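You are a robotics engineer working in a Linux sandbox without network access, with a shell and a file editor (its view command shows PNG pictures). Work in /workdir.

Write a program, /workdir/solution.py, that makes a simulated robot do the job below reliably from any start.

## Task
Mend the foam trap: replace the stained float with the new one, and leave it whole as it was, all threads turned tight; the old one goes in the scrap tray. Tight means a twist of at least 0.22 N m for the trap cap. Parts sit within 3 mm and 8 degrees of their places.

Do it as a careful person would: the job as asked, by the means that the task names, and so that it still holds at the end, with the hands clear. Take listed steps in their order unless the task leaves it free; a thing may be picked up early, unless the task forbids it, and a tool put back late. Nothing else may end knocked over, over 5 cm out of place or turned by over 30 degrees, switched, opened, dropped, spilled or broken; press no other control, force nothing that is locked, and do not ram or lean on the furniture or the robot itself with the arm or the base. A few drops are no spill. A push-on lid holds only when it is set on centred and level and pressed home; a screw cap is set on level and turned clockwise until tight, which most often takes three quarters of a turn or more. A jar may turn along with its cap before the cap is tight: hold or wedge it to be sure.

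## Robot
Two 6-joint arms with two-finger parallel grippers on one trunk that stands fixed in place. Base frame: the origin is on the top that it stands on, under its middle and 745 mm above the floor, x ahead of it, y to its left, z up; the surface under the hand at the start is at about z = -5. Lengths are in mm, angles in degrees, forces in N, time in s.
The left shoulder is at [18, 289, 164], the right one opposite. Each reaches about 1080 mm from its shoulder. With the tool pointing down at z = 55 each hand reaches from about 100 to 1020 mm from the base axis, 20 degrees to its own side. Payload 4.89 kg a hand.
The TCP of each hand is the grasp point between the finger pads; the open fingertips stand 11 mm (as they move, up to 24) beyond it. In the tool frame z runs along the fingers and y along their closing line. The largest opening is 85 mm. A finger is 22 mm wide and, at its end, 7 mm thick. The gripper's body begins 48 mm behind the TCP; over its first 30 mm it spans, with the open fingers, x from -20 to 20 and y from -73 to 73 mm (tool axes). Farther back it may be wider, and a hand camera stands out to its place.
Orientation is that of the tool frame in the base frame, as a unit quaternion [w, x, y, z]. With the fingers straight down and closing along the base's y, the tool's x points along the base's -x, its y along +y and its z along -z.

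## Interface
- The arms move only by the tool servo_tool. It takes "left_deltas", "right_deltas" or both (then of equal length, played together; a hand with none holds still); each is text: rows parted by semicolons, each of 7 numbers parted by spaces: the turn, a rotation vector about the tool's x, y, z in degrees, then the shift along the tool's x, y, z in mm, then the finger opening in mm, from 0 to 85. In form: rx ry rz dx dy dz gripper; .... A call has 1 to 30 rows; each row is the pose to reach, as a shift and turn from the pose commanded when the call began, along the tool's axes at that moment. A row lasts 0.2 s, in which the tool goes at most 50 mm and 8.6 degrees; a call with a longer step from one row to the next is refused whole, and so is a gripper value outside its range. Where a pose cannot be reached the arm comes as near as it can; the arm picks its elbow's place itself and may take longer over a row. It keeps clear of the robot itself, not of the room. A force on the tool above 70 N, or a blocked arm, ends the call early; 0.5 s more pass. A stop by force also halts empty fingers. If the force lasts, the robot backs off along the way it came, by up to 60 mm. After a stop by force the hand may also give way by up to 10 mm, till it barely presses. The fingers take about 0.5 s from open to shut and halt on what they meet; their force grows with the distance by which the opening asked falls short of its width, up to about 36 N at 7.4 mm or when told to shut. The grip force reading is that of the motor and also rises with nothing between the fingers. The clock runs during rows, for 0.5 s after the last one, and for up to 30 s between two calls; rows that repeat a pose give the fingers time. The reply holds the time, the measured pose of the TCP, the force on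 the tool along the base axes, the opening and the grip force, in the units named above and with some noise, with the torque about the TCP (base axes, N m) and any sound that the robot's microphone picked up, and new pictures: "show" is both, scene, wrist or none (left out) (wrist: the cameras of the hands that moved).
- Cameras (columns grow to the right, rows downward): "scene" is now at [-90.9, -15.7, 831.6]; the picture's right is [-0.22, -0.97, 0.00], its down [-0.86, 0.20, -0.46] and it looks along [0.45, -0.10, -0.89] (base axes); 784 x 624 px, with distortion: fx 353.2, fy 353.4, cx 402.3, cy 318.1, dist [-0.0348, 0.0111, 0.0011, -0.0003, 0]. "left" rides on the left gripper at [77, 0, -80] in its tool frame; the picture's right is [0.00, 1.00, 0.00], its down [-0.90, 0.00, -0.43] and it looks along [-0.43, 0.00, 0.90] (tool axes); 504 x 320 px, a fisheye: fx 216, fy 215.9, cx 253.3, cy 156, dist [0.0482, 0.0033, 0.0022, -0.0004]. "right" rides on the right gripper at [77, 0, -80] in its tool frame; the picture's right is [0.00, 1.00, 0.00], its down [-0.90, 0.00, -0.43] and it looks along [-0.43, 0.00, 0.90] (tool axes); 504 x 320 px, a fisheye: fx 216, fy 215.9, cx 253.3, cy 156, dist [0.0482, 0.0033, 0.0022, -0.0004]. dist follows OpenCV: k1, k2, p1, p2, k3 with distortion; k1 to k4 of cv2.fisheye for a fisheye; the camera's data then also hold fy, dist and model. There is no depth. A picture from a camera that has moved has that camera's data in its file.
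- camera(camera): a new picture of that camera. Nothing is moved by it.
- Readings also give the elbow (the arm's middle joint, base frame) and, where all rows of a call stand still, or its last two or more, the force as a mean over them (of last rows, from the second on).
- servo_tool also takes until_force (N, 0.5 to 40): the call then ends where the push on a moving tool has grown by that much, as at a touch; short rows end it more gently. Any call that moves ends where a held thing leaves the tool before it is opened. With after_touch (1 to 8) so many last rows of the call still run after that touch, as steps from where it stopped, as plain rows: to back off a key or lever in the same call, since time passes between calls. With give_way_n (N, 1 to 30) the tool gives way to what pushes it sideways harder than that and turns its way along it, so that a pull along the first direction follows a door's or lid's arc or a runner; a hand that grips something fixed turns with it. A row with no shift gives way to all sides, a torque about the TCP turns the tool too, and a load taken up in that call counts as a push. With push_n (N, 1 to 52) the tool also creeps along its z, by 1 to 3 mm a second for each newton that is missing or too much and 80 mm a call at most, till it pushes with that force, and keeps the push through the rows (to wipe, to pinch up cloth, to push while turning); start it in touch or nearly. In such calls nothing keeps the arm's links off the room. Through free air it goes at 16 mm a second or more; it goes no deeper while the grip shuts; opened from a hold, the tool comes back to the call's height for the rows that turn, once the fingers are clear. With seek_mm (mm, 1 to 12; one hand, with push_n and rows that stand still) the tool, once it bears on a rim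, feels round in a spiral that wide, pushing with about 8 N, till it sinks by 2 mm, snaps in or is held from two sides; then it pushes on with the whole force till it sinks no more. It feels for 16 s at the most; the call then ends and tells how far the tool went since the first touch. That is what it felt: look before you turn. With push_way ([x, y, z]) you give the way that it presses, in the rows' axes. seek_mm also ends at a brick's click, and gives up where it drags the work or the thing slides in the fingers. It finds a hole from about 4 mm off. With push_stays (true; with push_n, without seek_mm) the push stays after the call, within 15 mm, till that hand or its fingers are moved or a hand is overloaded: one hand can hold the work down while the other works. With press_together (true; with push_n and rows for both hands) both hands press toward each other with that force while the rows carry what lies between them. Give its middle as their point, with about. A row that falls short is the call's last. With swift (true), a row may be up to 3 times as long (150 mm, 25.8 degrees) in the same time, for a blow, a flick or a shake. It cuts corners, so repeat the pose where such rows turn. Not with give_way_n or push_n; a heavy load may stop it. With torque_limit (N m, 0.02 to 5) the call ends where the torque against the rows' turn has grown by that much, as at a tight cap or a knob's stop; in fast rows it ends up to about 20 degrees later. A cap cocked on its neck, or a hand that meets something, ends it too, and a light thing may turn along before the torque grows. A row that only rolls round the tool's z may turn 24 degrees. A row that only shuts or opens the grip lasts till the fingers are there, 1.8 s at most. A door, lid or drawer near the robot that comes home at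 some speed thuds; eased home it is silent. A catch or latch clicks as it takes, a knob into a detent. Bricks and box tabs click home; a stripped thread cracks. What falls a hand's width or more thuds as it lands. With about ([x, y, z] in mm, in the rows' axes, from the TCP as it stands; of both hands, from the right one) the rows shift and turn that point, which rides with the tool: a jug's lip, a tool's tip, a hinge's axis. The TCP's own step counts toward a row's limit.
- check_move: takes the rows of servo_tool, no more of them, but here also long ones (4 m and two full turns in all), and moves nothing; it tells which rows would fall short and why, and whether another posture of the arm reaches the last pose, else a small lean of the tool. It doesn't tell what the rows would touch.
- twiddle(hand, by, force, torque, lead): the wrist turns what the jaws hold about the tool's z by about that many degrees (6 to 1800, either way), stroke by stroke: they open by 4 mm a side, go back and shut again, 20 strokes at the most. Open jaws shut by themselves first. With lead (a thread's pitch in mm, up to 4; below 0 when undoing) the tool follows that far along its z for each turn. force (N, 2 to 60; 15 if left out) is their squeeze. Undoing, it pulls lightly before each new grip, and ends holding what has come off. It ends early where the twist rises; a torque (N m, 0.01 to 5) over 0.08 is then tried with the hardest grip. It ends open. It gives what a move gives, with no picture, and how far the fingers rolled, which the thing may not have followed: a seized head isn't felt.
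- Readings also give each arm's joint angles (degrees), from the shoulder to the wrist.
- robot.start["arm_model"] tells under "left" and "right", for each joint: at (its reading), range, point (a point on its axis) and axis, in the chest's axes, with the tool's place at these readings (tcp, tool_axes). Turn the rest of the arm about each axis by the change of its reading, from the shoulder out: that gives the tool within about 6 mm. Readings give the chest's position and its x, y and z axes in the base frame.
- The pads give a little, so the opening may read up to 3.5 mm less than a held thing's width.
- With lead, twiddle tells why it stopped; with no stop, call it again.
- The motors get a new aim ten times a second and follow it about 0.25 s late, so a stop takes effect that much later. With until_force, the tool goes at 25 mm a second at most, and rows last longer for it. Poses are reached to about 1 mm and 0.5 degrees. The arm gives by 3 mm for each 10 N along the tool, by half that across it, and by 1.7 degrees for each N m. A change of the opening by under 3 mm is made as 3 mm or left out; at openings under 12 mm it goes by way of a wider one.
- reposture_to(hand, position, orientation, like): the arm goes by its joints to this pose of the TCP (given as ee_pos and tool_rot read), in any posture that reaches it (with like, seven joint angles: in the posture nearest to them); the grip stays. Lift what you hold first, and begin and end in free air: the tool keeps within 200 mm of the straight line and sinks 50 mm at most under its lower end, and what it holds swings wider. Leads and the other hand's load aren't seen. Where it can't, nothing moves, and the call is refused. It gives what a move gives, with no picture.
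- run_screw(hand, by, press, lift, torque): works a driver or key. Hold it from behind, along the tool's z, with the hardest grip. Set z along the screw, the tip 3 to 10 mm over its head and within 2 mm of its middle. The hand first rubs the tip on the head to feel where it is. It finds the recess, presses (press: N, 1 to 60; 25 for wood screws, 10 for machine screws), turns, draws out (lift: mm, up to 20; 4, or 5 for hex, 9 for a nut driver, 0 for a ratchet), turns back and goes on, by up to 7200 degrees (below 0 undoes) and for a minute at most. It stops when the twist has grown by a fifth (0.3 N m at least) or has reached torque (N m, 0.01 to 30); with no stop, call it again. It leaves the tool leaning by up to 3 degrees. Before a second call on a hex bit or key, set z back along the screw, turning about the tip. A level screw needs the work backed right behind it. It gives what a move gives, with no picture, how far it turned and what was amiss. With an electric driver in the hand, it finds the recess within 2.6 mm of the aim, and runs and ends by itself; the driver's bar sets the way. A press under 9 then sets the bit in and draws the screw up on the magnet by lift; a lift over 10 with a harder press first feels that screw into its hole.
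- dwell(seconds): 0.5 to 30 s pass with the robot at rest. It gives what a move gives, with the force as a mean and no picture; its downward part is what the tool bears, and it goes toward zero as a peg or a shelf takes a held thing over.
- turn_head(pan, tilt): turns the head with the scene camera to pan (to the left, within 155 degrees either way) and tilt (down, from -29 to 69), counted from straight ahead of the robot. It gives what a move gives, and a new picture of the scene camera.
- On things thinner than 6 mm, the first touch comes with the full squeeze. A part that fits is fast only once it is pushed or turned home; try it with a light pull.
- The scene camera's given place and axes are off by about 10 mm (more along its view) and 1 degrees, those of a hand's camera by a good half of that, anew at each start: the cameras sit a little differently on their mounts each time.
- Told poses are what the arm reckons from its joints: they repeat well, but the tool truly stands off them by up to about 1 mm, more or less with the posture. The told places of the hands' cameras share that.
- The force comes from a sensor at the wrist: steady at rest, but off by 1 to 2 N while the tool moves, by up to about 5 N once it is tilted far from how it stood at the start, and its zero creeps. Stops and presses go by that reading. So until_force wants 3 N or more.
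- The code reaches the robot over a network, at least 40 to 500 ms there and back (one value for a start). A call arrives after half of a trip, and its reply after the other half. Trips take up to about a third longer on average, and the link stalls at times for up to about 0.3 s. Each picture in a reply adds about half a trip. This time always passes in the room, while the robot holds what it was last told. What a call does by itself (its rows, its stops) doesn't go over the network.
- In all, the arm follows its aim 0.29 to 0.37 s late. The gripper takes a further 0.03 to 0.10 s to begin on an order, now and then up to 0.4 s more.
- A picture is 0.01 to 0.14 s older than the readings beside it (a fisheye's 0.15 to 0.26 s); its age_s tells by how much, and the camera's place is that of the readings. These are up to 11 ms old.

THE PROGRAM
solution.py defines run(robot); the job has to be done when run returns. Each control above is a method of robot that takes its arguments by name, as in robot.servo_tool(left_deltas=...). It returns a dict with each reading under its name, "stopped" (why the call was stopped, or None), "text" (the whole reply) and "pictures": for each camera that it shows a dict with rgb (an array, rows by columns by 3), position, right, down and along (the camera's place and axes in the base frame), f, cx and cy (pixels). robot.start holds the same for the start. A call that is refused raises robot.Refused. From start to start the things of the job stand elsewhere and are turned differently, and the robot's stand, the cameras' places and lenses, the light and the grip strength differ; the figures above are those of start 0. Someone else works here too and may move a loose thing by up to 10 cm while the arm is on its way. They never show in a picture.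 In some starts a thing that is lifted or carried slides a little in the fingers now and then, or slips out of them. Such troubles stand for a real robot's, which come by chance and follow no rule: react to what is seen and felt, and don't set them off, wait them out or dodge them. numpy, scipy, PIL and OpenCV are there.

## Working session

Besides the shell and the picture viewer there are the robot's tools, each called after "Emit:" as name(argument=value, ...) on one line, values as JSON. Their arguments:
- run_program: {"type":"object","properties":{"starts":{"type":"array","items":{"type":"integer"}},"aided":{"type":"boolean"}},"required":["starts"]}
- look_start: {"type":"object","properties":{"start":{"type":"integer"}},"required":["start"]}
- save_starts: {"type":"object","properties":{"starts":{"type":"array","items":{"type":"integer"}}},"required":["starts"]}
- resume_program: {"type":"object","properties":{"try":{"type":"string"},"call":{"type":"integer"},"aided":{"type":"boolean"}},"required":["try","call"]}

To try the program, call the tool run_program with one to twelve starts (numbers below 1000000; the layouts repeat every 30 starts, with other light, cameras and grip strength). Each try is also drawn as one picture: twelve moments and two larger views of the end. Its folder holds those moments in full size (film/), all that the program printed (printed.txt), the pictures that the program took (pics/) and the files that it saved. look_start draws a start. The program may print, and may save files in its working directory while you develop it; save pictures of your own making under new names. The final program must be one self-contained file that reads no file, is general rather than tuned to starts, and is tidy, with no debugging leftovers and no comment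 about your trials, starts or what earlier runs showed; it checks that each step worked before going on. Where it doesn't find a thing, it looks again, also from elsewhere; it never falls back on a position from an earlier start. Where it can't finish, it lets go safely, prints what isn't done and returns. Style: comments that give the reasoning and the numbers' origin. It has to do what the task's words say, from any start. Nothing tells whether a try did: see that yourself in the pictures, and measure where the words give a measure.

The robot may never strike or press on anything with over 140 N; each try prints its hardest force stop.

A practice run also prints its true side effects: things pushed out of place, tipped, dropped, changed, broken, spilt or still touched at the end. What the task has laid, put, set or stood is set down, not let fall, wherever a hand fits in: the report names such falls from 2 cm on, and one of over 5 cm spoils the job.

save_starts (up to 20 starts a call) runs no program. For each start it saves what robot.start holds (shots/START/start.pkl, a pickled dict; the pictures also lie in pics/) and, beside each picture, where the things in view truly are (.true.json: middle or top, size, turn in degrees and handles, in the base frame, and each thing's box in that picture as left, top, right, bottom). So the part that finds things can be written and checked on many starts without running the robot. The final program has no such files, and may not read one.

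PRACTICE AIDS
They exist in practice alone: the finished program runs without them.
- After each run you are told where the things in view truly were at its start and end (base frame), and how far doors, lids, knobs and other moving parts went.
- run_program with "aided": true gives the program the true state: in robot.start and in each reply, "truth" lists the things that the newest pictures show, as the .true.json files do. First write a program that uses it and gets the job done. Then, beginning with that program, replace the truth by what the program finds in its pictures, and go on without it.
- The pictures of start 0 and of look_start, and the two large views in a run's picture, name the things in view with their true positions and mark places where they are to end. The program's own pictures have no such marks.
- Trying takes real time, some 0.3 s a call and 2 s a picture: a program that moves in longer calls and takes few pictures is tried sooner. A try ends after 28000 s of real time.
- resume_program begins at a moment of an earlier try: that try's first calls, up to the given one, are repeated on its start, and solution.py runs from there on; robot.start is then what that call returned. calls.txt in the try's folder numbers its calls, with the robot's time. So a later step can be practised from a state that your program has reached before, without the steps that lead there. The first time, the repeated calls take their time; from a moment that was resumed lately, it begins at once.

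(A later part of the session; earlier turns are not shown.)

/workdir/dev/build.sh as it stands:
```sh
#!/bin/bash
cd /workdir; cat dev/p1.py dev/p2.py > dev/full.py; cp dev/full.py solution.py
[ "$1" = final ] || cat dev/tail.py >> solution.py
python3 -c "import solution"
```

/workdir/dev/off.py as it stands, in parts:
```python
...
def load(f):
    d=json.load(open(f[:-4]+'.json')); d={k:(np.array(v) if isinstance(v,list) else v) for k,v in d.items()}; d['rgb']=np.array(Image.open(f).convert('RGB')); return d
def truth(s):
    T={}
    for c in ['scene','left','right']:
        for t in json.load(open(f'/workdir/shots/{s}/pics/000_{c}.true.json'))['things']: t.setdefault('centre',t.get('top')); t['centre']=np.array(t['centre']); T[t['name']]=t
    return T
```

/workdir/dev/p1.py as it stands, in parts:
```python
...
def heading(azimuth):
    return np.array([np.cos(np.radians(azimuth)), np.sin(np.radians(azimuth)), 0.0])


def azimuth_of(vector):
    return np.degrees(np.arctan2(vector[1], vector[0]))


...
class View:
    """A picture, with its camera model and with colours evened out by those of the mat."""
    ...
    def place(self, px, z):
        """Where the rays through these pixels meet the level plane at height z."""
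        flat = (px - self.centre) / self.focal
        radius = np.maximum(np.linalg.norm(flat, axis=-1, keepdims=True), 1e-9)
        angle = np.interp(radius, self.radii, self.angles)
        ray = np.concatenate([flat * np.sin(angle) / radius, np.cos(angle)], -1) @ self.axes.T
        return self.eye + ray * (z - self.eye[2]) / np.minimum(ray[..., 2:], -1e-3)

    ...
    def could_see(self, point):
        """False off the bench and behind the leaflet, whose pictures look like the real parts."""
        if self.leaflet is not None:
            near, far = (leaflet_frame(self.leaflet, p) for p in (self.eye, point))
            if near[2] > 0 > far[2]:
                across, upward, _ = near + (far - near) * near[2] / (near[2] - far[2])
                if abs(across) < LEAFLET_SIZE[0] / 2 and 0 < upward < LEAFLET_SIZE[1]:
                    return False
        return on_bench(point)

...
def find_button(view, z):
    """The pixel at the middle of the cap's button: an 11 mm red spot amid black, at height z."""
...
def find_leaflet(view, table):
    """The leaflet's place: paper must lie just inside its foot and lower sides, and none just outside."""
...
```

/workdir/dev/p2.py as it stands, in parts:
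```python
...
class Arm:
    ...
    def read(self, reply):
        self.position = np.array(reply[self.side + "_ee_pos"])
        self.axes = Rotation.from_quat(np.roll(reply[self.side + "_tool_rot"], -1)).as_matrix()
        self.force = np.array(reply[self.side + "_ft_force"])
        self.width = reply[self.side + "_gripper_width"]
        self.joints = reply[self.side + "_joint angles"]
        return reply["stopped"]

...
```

```bash
cd /workdir; cat dev/p2.py | tail -n +421; cat dev/tail.py; cat dev/off.py; cat dev/mont.py
```

```text
            if not part.mounted:
                if part not in self.note_loose_things(self.look()) or apart(aimed().tcp, self.arm.position) > 5:
                    continue
                if apart(aimed().tcp, self.arm.position) > 0.8:
                    self.arm.settle(aimed())
            if self.close_on(part):
                return
        raise Trouble(f"the {part.name} could not be gripped")

    def close_on(self, part):
        """Shut the fingers, and note how the part sits in them. False if they don't meet it."""
        self.arm.fingers(0.0)
        if not self.spans(part):
            self.arm.fingers(2 * part.radius + 20)
            return False
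        foot = (part.place.foot - self.arm.position) @ self.arm.axes
        self.held, self.hold = part, Place(foot * [1, 0, 1], self.arm.axes.T @ part.place.axes)
        self.hold_seen = self.see_hold(self.look(), self.hold) or self.hold
        return True

    def spans(self, part):
        """The pads give, so the opening may read up to 3.5 mm less than the part's width."""
        return -4.0 < self.arm.width - 2 * part.radius < 2.5

    def search(self, part):
        for view in self.look_round():
            if part in self.note_loose_things(view):
                return
        raise Trouble(f"the {part.name} is nowhere in sight")

    def carried(self, hold):
        """A place in the tool's frame, in the base frame."""
        return Place(self.arm.position + self.arm.axes @ hold.foot, self.arm.axes @ hold.axes)

    def foot_height(self):
        return self.carried(self.hold).foot[2] - self.table

    def lower_to(self, height, force):
        """Feel down (or up) until the held part's foot is this high above the table."""
        stopped = self.arm.feel(self.arm.position[2] + height - self.foot_height(), force)
        self.check_grip()
        return stopped

    def lift(self):
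        """Draw the held part straight up off the rod, or off the table."""
        part = self.held
        if part.mounted:
            # The tube may sit tight on its seal; 40 N is the most that a push fit takes.
            if self.lower_to(ROD_TOP + 12, 40) and self.lower_to(ROD_TOP + 12, 40):
                raise Trouble(f"the {part.name} is stuck")
            part.mounted = False
        else:
            self.arm.shift(30 * UP, step=10.0)
            self.check_grip()
        self.check_hold()

    def check_grip(self):
        part = self.held
        if part and self.arm.width < 2 * part.radius - 8:
            part.place, self.held = upright([*self.carried(self.hold).foot[:2], self.table]), None
            raise Retake("it has slipped out")

    def see_hold(self, view, guess):
        """The held part's place in the tool's frame as the picture shows it, or None."""
        part, start = self.held, self.carried(guess)
        x, y, z = self.arm.axes.T
        # Between flat pads it can slide two ways, and swing about the line between them.
        freedoms = np.array([[*x, 0, 0, 0], [*y, 0, 0, 0], [*z, 0, 0, 0], [0, 0, 0, *y]])
        best, found = 0.5, None
        for down, ahead in product((0, 5, 10, 16, -5), (0, 5, -5)):
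            place, support = fit(view, part, start._replace(foot=start.foot + ahead * x - down * UP), freedoms)
            if support > best:
                best, found = support, place
            if best > 0.8:
                break
        return found and Place((found.foot - self.arm.position) @ self.arm.axes, self.arm.axes.T @ found.axes)

    def check_hold(self):
        """Look whether the held part has slid, and reckon with it if so. True if it has."""
        view = self.look()
        seen = self.see_hold(view, self.hold_seen)
        slid = False
        if seen:
            # The change from the first picture is free of the fit's own bias.
            part, swing = self.held, seen.axes @ self.hold_seen.axes.T
            slide = part.point(part.grip_height, seen) - part.point(part.grip_height, self.hold_seen)
            slid = np.linalg.norm(slide) > 1.2 or np.linalg.norm(turn_vector(swing)) > 1.5
            if slid:
                self.hold = Place(seen.foot + swing @ (self.hold.foot - self.hold_seen.foot), swing @ self.hold.axes)
                self.hold_seen = seen
        self.note_loose_things(view)
        return slid

    def release(self, foot):
        """Let go of the held part, which now stands there."""
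        part, self.held = self.held, None
        part.place = upright(foot)
        self.arm.fingers(2 * part.radius + 16)

    # ------------------------------------------------------------------ putting

    def hover_over(self, foot, above, but=()):
        """Bring the held part upright over a place where it is to stand. False if the hand can't work there."""
        pose = self.choose([self.standing(foot, azimuth) for azimuth in AZIMUTHS], 2 * self.held.radius + 16, but)
        if pose:
            self.go(self.standing(foot + above * UP, pose.azimuth))
        return pose is not None

    def set_down(self, floor):
        """Lower the held part until it is felt to stand on a floor this high, and let go."""
        name = self.held.name
        touched = self.lower_to(floor + 8, 5) or self.lower_to(floor - 12, 4)
        if not touched or self.foot_height() > floor + 15:
            raise Trouble(f"the {name} didn't come to stand where it should")
        self.release([*self.carried(self.hold).foot[:2], self.table + floor])

    def lay_aside(self):
        for _ in range(4):
            spot = next((spot for spot in islice(self.free_spots(), 12) if self.hover_over(spot, 50)), None)
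            if spot is None:
                break
            self.check_hold()
            if self.clearance(self.standing(spot, self.arm.aim.azimuth), 2 * self.held.radius + 16) > 2:
                self.arm.settle(self.standing(spot + 25 * UP, self.arm.aim.azimuth))
                return self.set_down(0.0)
        raise Trouble(f"there is no free place for the {self.held.name}")

    def see_tray(self):
        """Look at the tray from short of it, where the fingers don't cover it; failing that, from all round."""
        poses = [Pose(self.tray.foot - 70 * heading(azimuth) + 190 * UP, azimuth, self.arm.aim.tilt)
                 for azimuth in AZIMUTHS]
        pose = self.choose(poses, self.arm.width)
        if pose:
            self.go(pose)
        for view in chain([self.look()], self.look_round()):
            before = self.tray
            self.note_loose_things(view)
            if self.tray is not before:
                return
        raise Trouble("the tray is nowhere in sight")

    def lay_in_tray(self):
        for _ in range(4):
            self.see_tray()
            floor = self.tray.foot + TRAY_FLOOR * UP
            # The float has 30 mm of play each way, the open fingers 15.
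            spots = [floor] + [floor + 14 * heading(azimuth) for azimuth in (45, 135, 225, 315)]
            if not any(self.hover_over(spot, 45, ("tray",)) for spot in spots):
                raise Trouble("the hand can't get at the tray")
            self.check_hold()
            view = self.look()
            view.hide(self.held.hull(self.carried(self.hold)))
            if view.share("red", self.carried(self.hold).foot * [1, 1, 0] + rings((36, floor[2]))) > 0.8:
                self.set_down(TRAY_FLOOR)
                self.arm.shift(130 * UP)
                if self.old in self.note_loose_things(self.look()) and not self.in_tray(self.old.place.foot):
                    raise Retake("it stands beside the tray")
                return
        raise Trouble("the tray doesn't stay in its place")

    def fit_on(self, entries, deepest):
        """Lower the held part down the trap's axis to the height `deepest`.

        `entries` are the heights at which its foot may meet a rim. There it goes gently; where it is
        pushed aside by a chamfer it follows, and where it just stands on the rim it tries round about.
        """
        part = self.held
        if not self.hover_over(self.trap + part.seat * UP, ROD_TOP + 12 - part.seat, ("trap",)):
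            raise Trouble("the hand can't get at the trap")
        self.check_hold()
        part.mounted = True
        guesses = (r * heading(azimuth) for r in (1.5, 3.0) for azimuth in range(0, 360, 60))
        offset, height = np.zeros(3), ROD_TOP + 5
        for _ in range(12):
            self.arm.settle(self.standing(self.trap + offset + height * UP, self.arm.aim.azimuth))
            free = self.arm.force
            stages = [h for entry in entries for h in (entry + 5, entry - 6) if deepest < h < height - 2] + [deepest]
            if not any(self.lower_to(stage, 5) for stage in stages):
                return
            push, height = (self.arm.force - free) * [1, 1, 0], self.foot_height() + 5
            self.lower_to(height, 30)
            if self.check_hold():
                height = self.foot_height()
            elif np.linalg.norm(push) > 2 and np.linalg.norm(offset) < 3:
                offset = offset + 0.8 * push / np.linalg.norm(push)
            else:
                offset = next(guesses)
        raise Trouble(f"the {part.name} doesn't go on")

    def press_home(self, force, slack):
        """Press the held part onto its seat; let go if it has come to within `slack` of that height."""
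        part = self.held
        self.lower_to(part.seat - 4 - 0.3 * force, force)    # the arm gives 0.3 mm for each newton
        self.check_hold()
        if self.foot_height() > part.seat + slack:
            raise Trouble(f"the {part.name} stays {self.foot_height() - part.seat:.0f} mm above its seat")
        self.release(self.trap + max(self.foot_height(), part.seat) * UP)

    def thread_float(self):
        self.fit_on([ROD_TOP], FLOAT_SEAT + 6)
        self.press_home(4, 3.0)

    def seat_tube(self):
        # It goes over the boss that the float rests on, and over a seal round that.
        self.fit_on([FLOAT_SEAT], FLOAT_SEAT - 3)
        self.press_home(12, 2.0)

    def set_cap(self):
        # It comes to rest on the start of the thread, three turns above its seat.
        self.fit_on([ROD_TOP], CAP_SEAT + 3 * PITCH + 3)
        self.press_home(5, 3 * PITCH + 2.5)

    # ------------------------------------------------------------------ threads

    def unscrew_cap(self):
        self.pick(self.cap)
        for _ in range(5):      # a call turns it by two turns or so
            stopped = self.arm.twiddle(by=-1800, force=30, lead=-PITCH)
            if "come off" in stopped and self.spans(self.cap):
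                self.arm.opening = 0.0
                self.check_hold()
                return
        self.held = None
        raise Trouble("the cap doesn't come off")

    def tighten_cap(self):
        for _ in range(4):
            stopped = self.arm.twiddle(by=1800, lead=PITCH, torque=TIGHT)
            if "torque asked" in stopped:
                break
        else:
            raise Trouble("the cap doesn't get tight")
        self.arm.fingers(85.0)
        self.arm.shift(30 * UP)
        place, support = fit(self.look(), self.cap, upright(self.trap + CAP_SEAT * UP), np.eye(6)[2:3], (8, 4, 2))
        proud = place.foot[2] - self.table - CAP_SEAT
        if support < 0.5 or proud > 2:
            raise Trouble("the cap is tight, but not down on the tube")

    # ---------------------------------------------------------------------- end

    def withdraw(self):
        """Set down whatever is still held, and take the hand up and clear."""
        if self.held:
            self.lower_to(-12, 5)
            self.release(self.carried(self.hold).foot)
        self.arm.shift(max(0.0, self.table + 300 - self.arm.aim.tcp[2]) * UP)


def run(robot):
    job = Job(robot)
    steps = job.steps()
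    for number, (_, step) in enumerate(steps):
        try:
            step()
        except (Trouble, Retake, robot.Refused) as reason:
            print(f"Stopped: {reason}. Not done: " + "; ".join(name for name, _ in steps[number:]) + ".")
            break
    else:
        print("The trap is whole and tight with the new float in it; the stained one is in the tray.")
    try:
        job.withdraw()
    except (Retake, robot.Refused) as reason:
        print(f"The hand could not be taken clear: {reason}")


# ======== practice-only logging and watchdog ========
import time as _time, pickle as _pickle
np.set_printoptions(suppress=True, precision=1, linewidth=200)
_run = run
_N = {"cap": "trap cap", "tube": "sight tube"}
class _Spy:
    def __init__(s, r): s._r = r; s.start = r.start; s.Refused = r.Refused; s.n = 0; s.truth = {}; s.t0 = _time.time(); s.clock = 0; s.npic = 0
    def __getattr__(s, name):
        def f(**k):
            s.n += 1
            if s.n > 1500 or s.clock > 1800: raise SystemError("watchdog")
            r = getattr(s._r, name)(**k)
            s.clock = r.get("clock", s.clock)
            if name == "camera": s.truth = {t["name"]: t for t in r.get("truth") or [] if "centre" in t}; s.npic += 1
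            odd = {a: b for a, b in r.items() if not a.startswith(("left", "right", "chest", "head", "every")) and a not in ("text", "truth", "pictures", "clock", "stopped", "taken")}
            if name != "check_move" and (r["stopped"] or odd):
                print(f"   [{s.n} {s.clock:.0f}s] {name}", (r["stopped"] or "").replace("the force on the tool changed by as much as was asked", "TOUCH").split("; the commanded")[0], r.get("left_ee_pos"), r.get("left_ft_force"), "w", r.get("left_gripper_width"), odd or "")
            return r
        return f
_LOOKS = []
def _wrap(name, after):
    old = getattr(Job, name)
    def new(self, *a, **k):
        out = old(self, *a, **k); after(self, out, *a); return out
    setattr(Job, name, new)
def _true(j, part):
    return j.robot.truth.get(_N.get(part.name, part.name))
def _tag(j): return f"[{j.robot.n} {j.robot.clock:.0f}s pic{j.robot.npic - 1}]"
def _hold(j, out, *a):
    if not j.held: return print(_tag(j), "no hold")
    p = j.held; t = _true(j, p); c = j.carried(j.hold)
    print(_tag(j), "hold", p.name, out if isinstance(out, (bool, np.bool_)) else "", "az/tilt", np.array(j.arm.aim[1:]), "mid_t", p.middle(j.hold), "lean %.1f" % np.degrees(np.arccos(min(1, c.axes[2, 2]))), "h %.1f" % j.foot_height(), "w", j.arm.width,
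          *(("ERR", p.middle(c) - t["centre"], "truetilt", t["tilt"]) if t else ()))
def _seen(j, out, view, guess):
    p = j.held
    print("      seen", out and (p.point(p.grip_height, out) - p.point(p.grip_height, guess), round(float(turn_vector(out.axes @ guess.axes.T)[1]), 1)))
def _look(j, view, *a):
    _LOOKS.append(dict(pic={k: v for k, v in view.picture.items()}, mount=j.mount_error, leaflet=j.leaflet and tuple(j.leaflet), table=j.table, trap=j.trap, pos=j.arm.position, axes=j.arm.axes, width=j.arm.width,
                       held=j.held and j.held.name, hold=j.hold and tuple(j.hold), truth=j.robot.truth, call=j.robot.n, mounted=[p.name for p in j.parts if p.mounted], tray=j.tray and tuple(j.tray)))
_wrap("look", _look); _wrap("check_hold", _hold); _wrap("close_on", _hold); _wrap("see_hold", _seen)
_wrap("survey", lambda j, o: print(_tag(j), "survey trap", j.trap, "mount", j.mount_error, "tray", j.tray.foot, "new", j.new.place.foot, "leaflet", j.leaflet and j.leaflet.foot))
_wrap("release", lambda j, o, foot, *a: print(_tag(j), "release", np.array(foot) - [0, 0, j.table]))
_wrap("search", lambda j, o, p: print(_tag(j), "searched", p.name, p.place.foot, p.place.axes[:, 2]))
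def run(robot):
    try: _run(_Spy(robot))
    finally: _pickle.dump(_LOOKS, open("looks.pkl", "wb"))
import sys,json,glob,pickle,time; sys.path.insert(0,'/workdir/dev')
from PIL import Image
from full import *
import full
np.set_printoptions(suppress=True,linewidth=200,precision=2)
def load(f):
    d=json.load(open(f[:-4]+'.json')); d={k:(np.array(v) if isinstance(v,list) else v) for k,v in d.items()}; d['rgb']=np.array(Image.open(f).convert('RGB')); return d
def truth(s):
    T={}
    for c in ['scene','left','right']:
        for t in json.load(open(f'/workdir/shots/{s}/pics/000_{c}.true.json'))['things']: t.setdefault('centre',t.get('top')); t['centre']=np.array(t['centre']); T[t['name']]=t
    return T
import sys
from PIL import Image, ImageDraw
# mont.py cols scale files...
cols=int(sys.argv[1]); sc=float(sys.argv[2]); fs=sys.argv[3:]
ims=[Image.open(f).convert('RGB') for f in fs]
w=int(max(i.width for i in ims)*sc); h=int(max(i.height for i in ims)*sc)
W=Image.new('RGB',(w*cols,h*((len(ims)+cols-1)//cols)))
for k,(f,i) in enumerate(zip(fs,ims)):
    i=i.resize((int(i.width*sc),int(i.height*sc)),Image.LANCZOS); ImageDraw.Draw(i).text((3,3),f[-40:],fill=(255,255,0)); W.paste(i,(w*(k%cols),h*(k//cols)))
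W.save('/tmp/z.png')
```

```bash
cd /workdir; ls runs/011_start0 runs/011_start0/pics; cat runs/011_start0/printed.txt; cat runs/011_start1/printed.txt; ls runs/011_start1/pics; cat shots/0/pics/000_scene.true.json | head -80
```

```text
runs/011_start0:
calls.txt
film
film.png
looks.pkl
pics
printed.txt
solution.py

runs/011_start0/pics:
000_left.json
000_left.png
000_right.json
000_right.png
000_scene.json
000_scene.png
004_scene.json
004_scene.png
007_left.json
007_left.png
011_left.json
011_left.png
014_left.json
014_left.png
018_left.json
018_left.png
022_left.json
022_left.png
025_left.json
025_left.png
029_left.json
029_left.png
032_left.json
032_left.png
036_left.json
036_left.png
039_left.json
039_left.png
Stopped: the cap's button was seen too seldom to calibrate the camera. Not done: finding the trap, the tray and the new float; unscrewing the cap; laying the cap aside; taking the tube off; putting the stained float in the tray; putting the new float on the rod; putting the tube back; putting the cap back; turning the cap tight.
[33 50s pic9] survey trap [233.2  43.6  -4.4] mount [ 0.5 -1.3 -4.1  0.2 -0.   0.9] tray [ 231.4 -118.3   -4.4] new [101.2  89.7  -4.4] leaflet [297.  178.   -4.4]
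      seen (array([-0.9,  0.1, -0.4]), 0.5)
[39 63s pic10] hold cap True az/tilt [135.   0.] mid_t [ 0.4  0.  11.7] lean 0.0 h 125.0 w 53.2 ERR [-0.8  0.6 -0.9] truetilt 0
   [40 129s] twiddle  [233.7, 43.0, 150.1] [0.7, -0.1, -0.2] w 67.2 {'fingers rolled': -870.0, 'strokes': 6}
   [41 210s] twiddle  [233.6, 42.7, 153.2] [0.5, -0.1, 0.4] w 66.0 {'fingers rolled': -620.0, 'strokes': 8}
   [42 253s] twiddle it has come off its thread and is still held [233.9, 42.6, 160.7] [0.2, 0.2, -1.2] w 52.4 {'fingers rolled': -461.0, 'strokes': 6}
      seen (array([ 0.8, -0.2,  3.8]), -1.2)
[43 253s pic11] hold cap True az/tilt [284.3   0. ] mid_t [ 1.2 -0.2 15.5] lean 2.0 h 135.1 w 52.4 ERR [ 0.4 -1.3 -0.8] truetilt 2
      seen (array([0.1, 0.3, 0.1]), -0.1)
[45 256s pic12] hold cap False az/tilt [284.3   0. ] mid_t [ 1.2 -0.2 15.5] lean 1.1 h 151.3 w 52.4 ERR [ 0.4 -1.1 -0.6] truetilt 1
Stopped: there is no free place for the cap. Not done: laying the cap aside; taking the tube off; putting the stained float in the tray; putting the new float on the rod; putting the tube back; putting the cap back; turning the cap tight.
   [46 259s] servo_tool stopped in row 6 (left hand): TOUCH [233.9, 43.2, 155.4] [0.5, -0.4, 1.0] w 52.4 {'stopped in row 6 (left hand)': "the force on the tool changed by as much as was asked; the commanded pose now lies on the row's line, as far along as the tool got"}
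[47 260s pic12] release [234.3  42.3 129.8]
000_left.json
000_left.png
000_right.json
000_right.png
000_scene.json
000_scene.png
004_scene.json
004_scene.png
008_left.json
008_left.png
011_left.json
011_left.png
015_left.json
015_left.png
018_left.json
018_left.png
022_left.json
022_left.png
025_left.json
025_left.png
029_left.json
029_left.png
032_left.json
032_left.png
036_left.json
036_left.png
039_left.json
039_left.png
048_left.json
048_left.png
055_left.json
055_left.png
057_left.json
057_left.png
{"time_s": 0.0, "things": [{"name": "new float", "centre": [195.0, 242.0, 11.0], "size": [34.0, 34.0, 33.0], "yaw": -46.0, "tilt": 0, "foot_top_z": [-5.0, 28.0], "box": [256, 378, 274, 396]}, {"name": "sight tube", "centre": [184.0, -26.0, 80.0], "size": [52.0, 52.0, 90.0], "yaw": -83.0, "tilt": 0, "foot_top_z": [35.0, 125.0], "box": [364, 357, 389, 378]}, {"name": "trap cap", "centre": [184.0, -26.0, 134.0], "size": [54.0, 54.0, 29.0], "yaw": -83.0, "tilt": 0, "foot_top_z": [120.0, 149.0], "box": [362, 339, 388, 365]}, {"name": "stained float", "centre": [184.0, -26.0, 60.0], "size": [34.0, 34.0, 33.0], "yaw": -83.0, "tilt": 0, "foot_top_z": [44.0, 77.0], "box": [370, 363, 384, 373]}, {"name": "scrap tray", "top": [99.0, -216.0, -1.0], "size": [104.0, 94.0], "yaw": -98.0}, {"name": "leaflet", "centre": [538.0, -47.0, 127.0], "size": [420.0, 193.0, 265.0], "yaw": -82.0, "tilt": 0, "foot_top_z": [-5.0, 260.0], "box": [256, 151, 444, 304]}, {"name": "beer line spares box", "centre": [645.0, -446.0, 40.0], "size": [200.0, 130.0, 90.0], "yaw": -76.0, "tilt": 0, "foot_top_z": [-5.0, 85.0], "box": [446, 166, 531, 235]}]}
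```

```bash
cd /workdir; python3 dev/mont.py 2 1 runs/011_start{0,1,4,11}/pics/*scene*.png; ls runs/011_start{0,1,4,11}/pics/*scene*.png
```

```text
runs/011_start0/pics/000_scene.png
runs/011_start0/pics/004_scene.png
runs/011_start1/pics/000_scene.png
runs/011_start1/pics/004_scene.png
runs/011_start11/pics/000_scene.png
runs/011_start11/pics/004_scene.png
runs/011_start4/pics/000_scene.png
runs/011_start4/pics/004_scene.png
```

```bash
cd /workdir; python3 dev/mont.py 2 1 runs/011_start{0,1,4,11}/pics/004_scene.png
```

```text
(no output)
```

View /tmp/z.png

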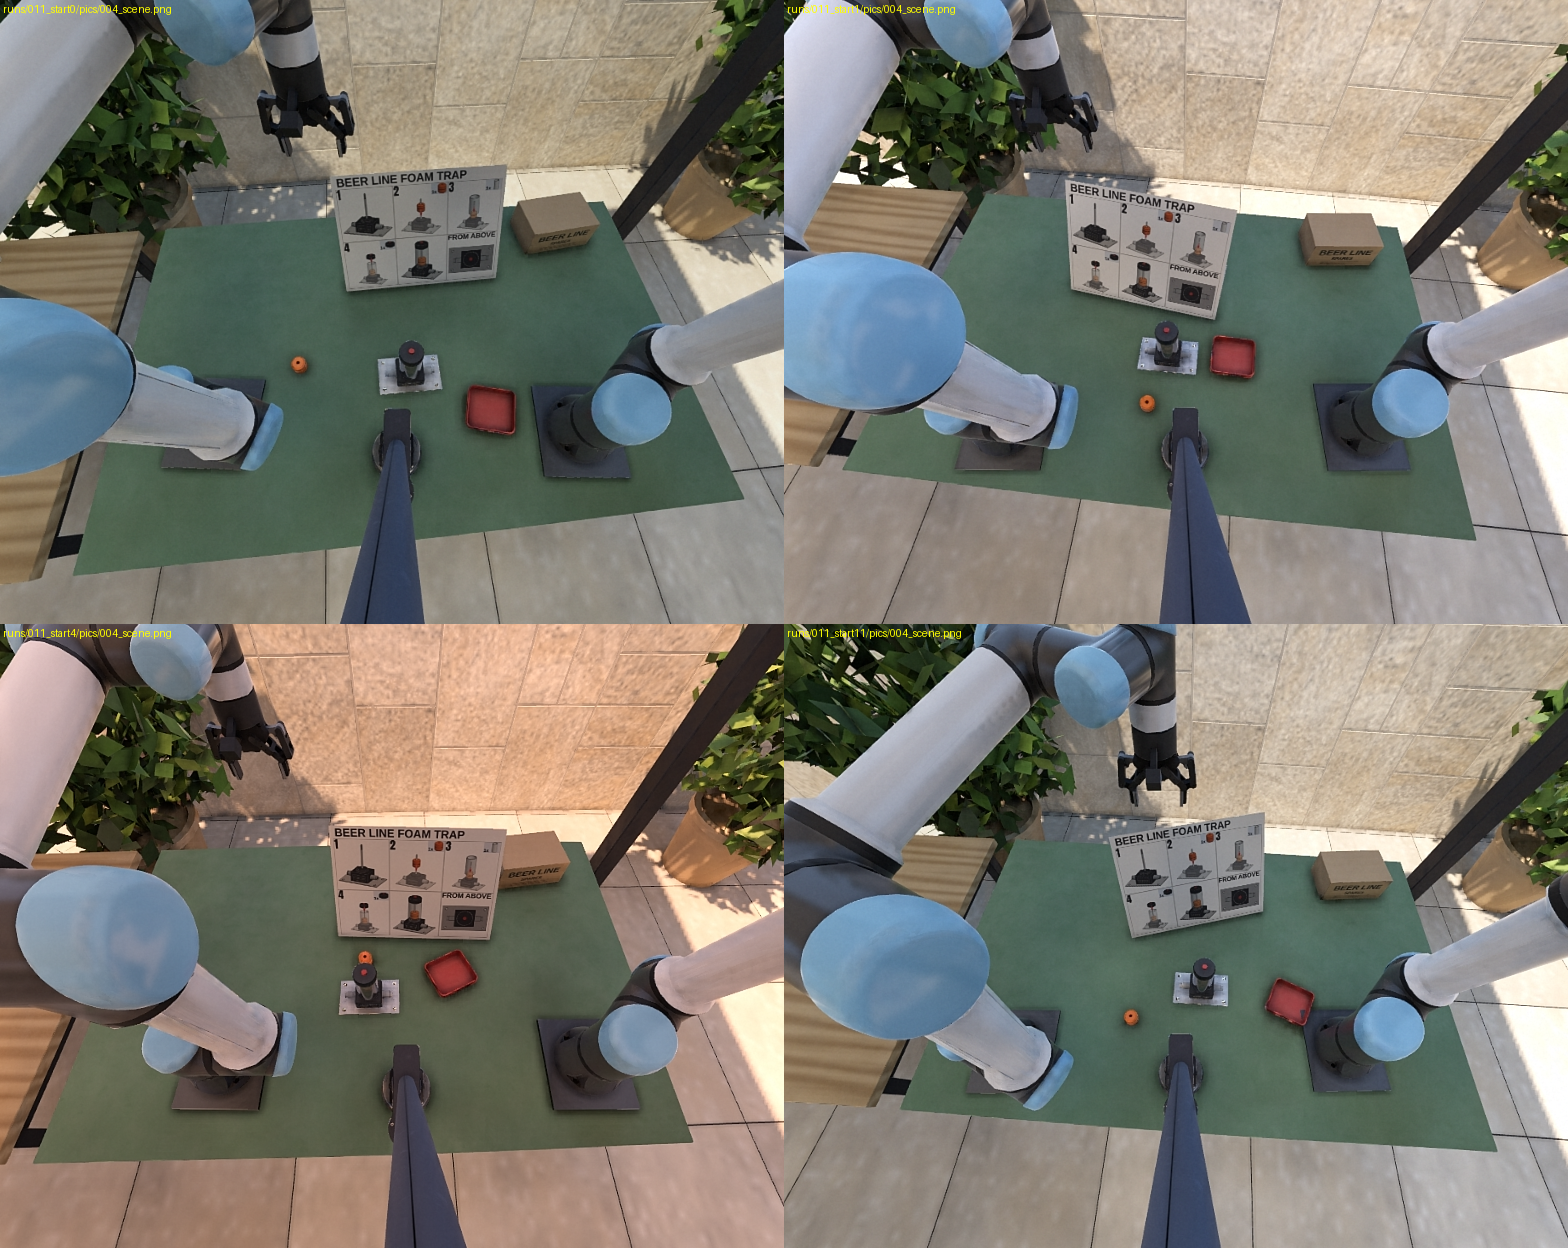

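```bash
cd /workdir; cat > /tmp/a.py <<'E'
exec(open('/workdir/dev/off.py').read())
for s in (0,1,4,11):
    T=truth(s)
    v=View(load(f'/workdir/runs/011_start{s}/pics/004_scene.png'))
    L=find_leaflet(v,-5); v.leaflet=L
    t=T['leaflet']; foot=t['centre']-96*heading(t['yaw']+90)
    px=find_button(v,149)
    print(s,'leaf',L and L.foot,L and azimuth_of(L.axes[:,1]),'true',foot,t['yaw']+90,'button',px is not None and v.place(px,149),T['trap cap']['centre'])
    print(L.axes)
E
python3 /tmp/a.py
```

```text
0 leaf [465. -60.  -5.] 7.500000000000003 true [442.93 -60.36 127.  ] 8.0 button [ 435.25 -164.73  149.  ] [184. -26. 134.]
[[ 0.13  0.5  -0.86]
 [-0.99  0.07 -0.11]
 [ 0.    0.87  0.5 ]]
1 leaf [402. 122.  -5.] -12.499999999999993 true [386.46 122.6  129.  ] -13.0 button [341.86 -10.99 149.  ] [234.  43. 136.]
[[-0.22  0.49 -0.85]
 [-0.98 -0.11  0.19]
 [ 0.    0.87  0.5 ]]
4 leaf [367. -32.  -5.] 1.2722218725854067e-14 true [392.01 -24.32 123.  ] -1.0 button [ 335.4  -142.15  149.  ] [220.  92. 130.]
[[ 0.    0.5  -0.87]
 [-1.    0.   -0.  ]
 [ 0.    0.87  0.5 ]]
11 leaf [423. -39.  -5.] 12.500000000000004 true [430.85 -57.22 128.  ] 14.0 button [ 407.99 -139.88  149.  ] [222. -56. 135.]
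[[ 0.22  0.49 -0.85]
 [-0.98  0.11 -0.19]
 [ 0.    0.87  0.5 ]]
```

```bash
cd /workdir; python3 - <<'E'
s=open('dev/p1.py').read()
s=s.replace('''        """False off the bench and behind the leaflet, whose pictures look like the real parts."""''','''        """False off the bench and in line with the leaflet, whose pictures look like the real parts."""''')
s=s.replace("            if near[2] > 0 > far[2]:","            if near[2] > max(far[2], 0):")
open('dev/p1.py','w').write(s)
E
dev/build.sh; cat > /tmp/a.py <<'E'
exec(open('/workdir/dev/off.py').read())
for s,f in [(s,f'/workdir/runs/011_start{s}/pics/004_scene.png') for s in (0,1,4,11)]+[(s,f'/workdir/shots/{s}/pics/000_scene.png') for s in range(40)]:
    T=truth(s)
    v=View(load(f)); tb=T['leaflet']['foot_top_z'][0]
    L=find_leaflet(v,-5); v.leaflet=L
    t=T['leaflet']; foot=t['centre']-96*heading(t['yaw']+90)
    px=find_button(v,149); c=T['trap cap']['centre']
    if px is None or L is None: print(s,'NONE',L,px); continue
    e=v.place(px,149)-c
    v.eye=v.eye+(c-v.place(px,tb+154))*[1,1,0]
    L2=find_leaflet(v,tb)
    print(s,'leaf',(L.foot-foot)[:2],(L2.foot-foot)[:2],round(azimuth_of(L2.axes[:,1])-t['yaw']-90,1),'button',e[:2],'trap to foot %.0f'%((foot-c)@heading(t['yaw']+90)))
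E
python3 /tmp/a.py
```

```text
0 leaf [22.07  0.36] [ 8.07 -6.64] -0.5 button [13.24  7.21] trap to foot 252
1 leaf [15.54 -0.6 ] [ 1.54 -0.6 ] 0.5 button [13.5   1.31] trap to foot 131
4 leaf [-25.01  -7.68] [-4.01 -0.68] 1.0 button [-17.26 -10.69] trap to foot 174
11 leaf [-7.85 18.22] [-0.85  4.22] -1.5 button [-10.51  13.91] trap to foot 202
0 leaf [22.07  0.36] [ 8.07 -6.64] -0.5 button [16.27  3.93] trap to foot 252
1 leaf [15.54 -0.6 ] [ 1.54 -0.6 ] 0.5 button [13.78  1.66] trap to foot 131
2 leaf [10.07  0.36] [3.07 0.36] 2.0 button [ 9.03 -1.09] trap to foot 233
3 leaf [  4.28 -14.46] [ 4.28 -0.46] 1.0 button [ 4.71 -9.76] trap to foot 185
4 leaf [-25.01  -0.68] [-4.01  6.32] -1.5 button [-19.46  -9.22] trap to foot 174Traceback (most recent call last):
  File "/tmp/a.py", line 4, in <module>
    v=View(load(f)); tb=T['leaflet']['foot_top_z'][0]
                        ~^^^^^^^^^^^
KeyError: 'leaflet'
```

```bash
cd /workdir; sed -i "s/^    T=truth(s)$/    T=truth(s)\n    if 'leaflet' not in T or 'trap cap' not in T: print(s,'no truth',list(T)); continue/" /tmp/a.py; python3 /tmp/a.py
```

```text
0 leaf [22.07  0.36] [ 8.07 -6.64] -0.5 button [13.24  7.21] trap to foot 252
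1 leaf [15.54 -0.6 ] [ 1.54 -0.6 ] 0.5 button [13.5   1.31] trap to foot 131
4 leaf [-25.01  -7.68] [-4.01 -0.68] 1.0 button [-17.26 -10.69] trap to foot 174
11 leaf [-7.85 18.22] [-0.85  4.22] -1.5 button [-10.51  13.91] trap to foot 202
0 leaf [22.07  0.36] [ 8.07 -6.64] -0.5 button [16.27  3.93] trap to foot 252
1 leaf [15.54 -0.6 ] [ 1.54 -0.6 ] 0.5 button [13.78  1.66] trap to foot 131
2 leaf [10.07  0.36] [3.07 0.36] 2.0 button [ 9.03 -1.09] trap to foot 233
3 leaf [  4.28 -14.46] [ 4.28 -0.46] 1.0 button [ 4.71 -9.76] trap to foot 185
4 leaf [-25.01  -0.68] [-4.01  6.32] -1.5 button [-19.46  -9.22] trap to foot 174
5 no truth ['new float', 'sight tube', 'trap cap', 'stained float', 'scrap tray', 'beer line spares box']
6 leaf [ 17.28 -25.46] [ 3.28 -4.46] 1.0 button [ 13.11 -20.17] trap to foot 217
7 leaf [19.47 -5.97] [ 5.47 -5.97] 1.5 button [11.18  1.28] trap to foot 214
8 leaf [ -2.46 -13.33] [-2.46  0.67] 0.0 button [ -5.06 -10.51] trap to foot 241
9 leaf [ 0.87 -0.98] [ 0.87 -0.98] -0.5 button [-2.06 -3.69] trap to foot 208
10 leaf [ 36.87 -18.98] [ 8.87 -4.98] -0.5 button [22.19 -0.38] trap to foot 188
11 leaf [-0.85 18.22] [6.15 4.22] -1.5 button [-4.36 13.44] trap to foot 202
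12 leaf [ 1.54 -3.33] [1.54 3.67] 0.0 button [-4.85 -2.49] trap to foot 214
13 leaf [20.24  7.68] [6.24 7.68] 1.0 button [14.06  2.63] trap to foot 242
14 leaf [-2.3  -4.95] [ 4.7  -4.95] -1.5 button [-4.59  1.64] trap to foot 265
15 leaf [13.87 23.02] [6.87 2.02] -0.5 button [ 7.92 17.64] trap to foot 154
16 leaf [-9.53 12.03] [ 4.47 -1.97] 1.5 button [-15.18  10.64] trap to foot 135
17 leaf [-17.37  10.63] [-3.37  3.63] 0.0 button [-18.42   7.27] trap to foot 146
18 leaf [26.94 22.35] [5.94 1.35] -2.0 button [17.35 18.96] trap to foot 175
19 leaf [0.94 8.35] [0.94 1.35] 0.5 button [-1.86  6.17] trap to foot 150
20 leaf [-11.72   6.7 ] [2.28 6.7 ] 0.5 button [-13.41   0.35] trap to foot 167
21 leaf [-4.53 -0.97] [ 2.47 -0.97] -1.0 button [-4.03  0.3 ] trap to foot 145
22 leaf [-2.93 -1.36] [-2.93 -1.36] 0.5 button [-4.92 -3.97] trap to foot 150
23 leaf [10.77  1.25] [3.77 1.25] 1.0 button [1.35 1.76] trap to foot 216
24 leaf [-2.19 -1.07] [-2.19 -1.07] -0.5 button [-5.18 -5.18] trap to foot 163
25 leaf [ 10.07 -22.36] [ 3.07 -8.36] 0.5 button [  8.11 -13.65] trap to foot 87
26 leaf [34.94  5.35] [ 6.94 -1.65] 0.5 button [24.21  8.09] trap to foot 150
27 NONE Place(foot=array([339.,  52.,  -5.]), axes=array([[ 0.04,  0.5 , -0.87],
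       [-1.  ,  0.02, -0.04],
       [ 0.  ,  0.87,  0.5 ]])) None
28 leaf [-17.37   5.63] [-3.37 -1.37] 0.0 button [-20.19   9.66] trap to foot 253
29 leaf [ 9. 11.] [ 2. -3.] 2.5 button [ 5.06 10.  ] trap to foot 245
30 leaf [ 1.07 -6.64] [-5.93  0.36] -0.5 button [ 2.29 -9.8 ] trap to foot 252
31 leaf [-5.46 -0.6 ] [ 1.54 -0.6 ] 0.5 button [-5.45 -1.69] trap to foot 131
32 leaf [-3.93  0.36] [3.07 0.36] -0.5 button [-4.07 -3.52] trap to foot 233
33 leaf [11.28 -7.46] [ 4.28 -0.46] 1.0 button [ 7.57 -3.97] trap to foot 185
34 NONE Place(foot=array([395., -11.,  -5.]), axes=array([[ 0.  ,  0.5 , -0.87],
       [-1.  ,  0.  , -0.  ],
       [ 0.  ,  0.87,  0.5 ]])) None
35 leaf [24.99 13.68] [10.99 -0.32] 1.5 button [13.27 10.78] trap to foot 219
36 leaf [-10.72   9.54] [-3.72  2.54] 1.0 button [-7.19 10.16] trap to foot 217
37 leaf [26.47  8.03] [5.47 1.03] 4.0 button [20.14  5.79] trap to foot 214
38 leaf [ -2.46 -20.33] [ 4.54 -6.33] 2.5 button [ -0.63 -15.87] trap to foot 241
39 leaf [ 0.87 -0.98] [ 0.87 -0.98] -0.5 button [-0.33 -2.29] trap to foot 208
```

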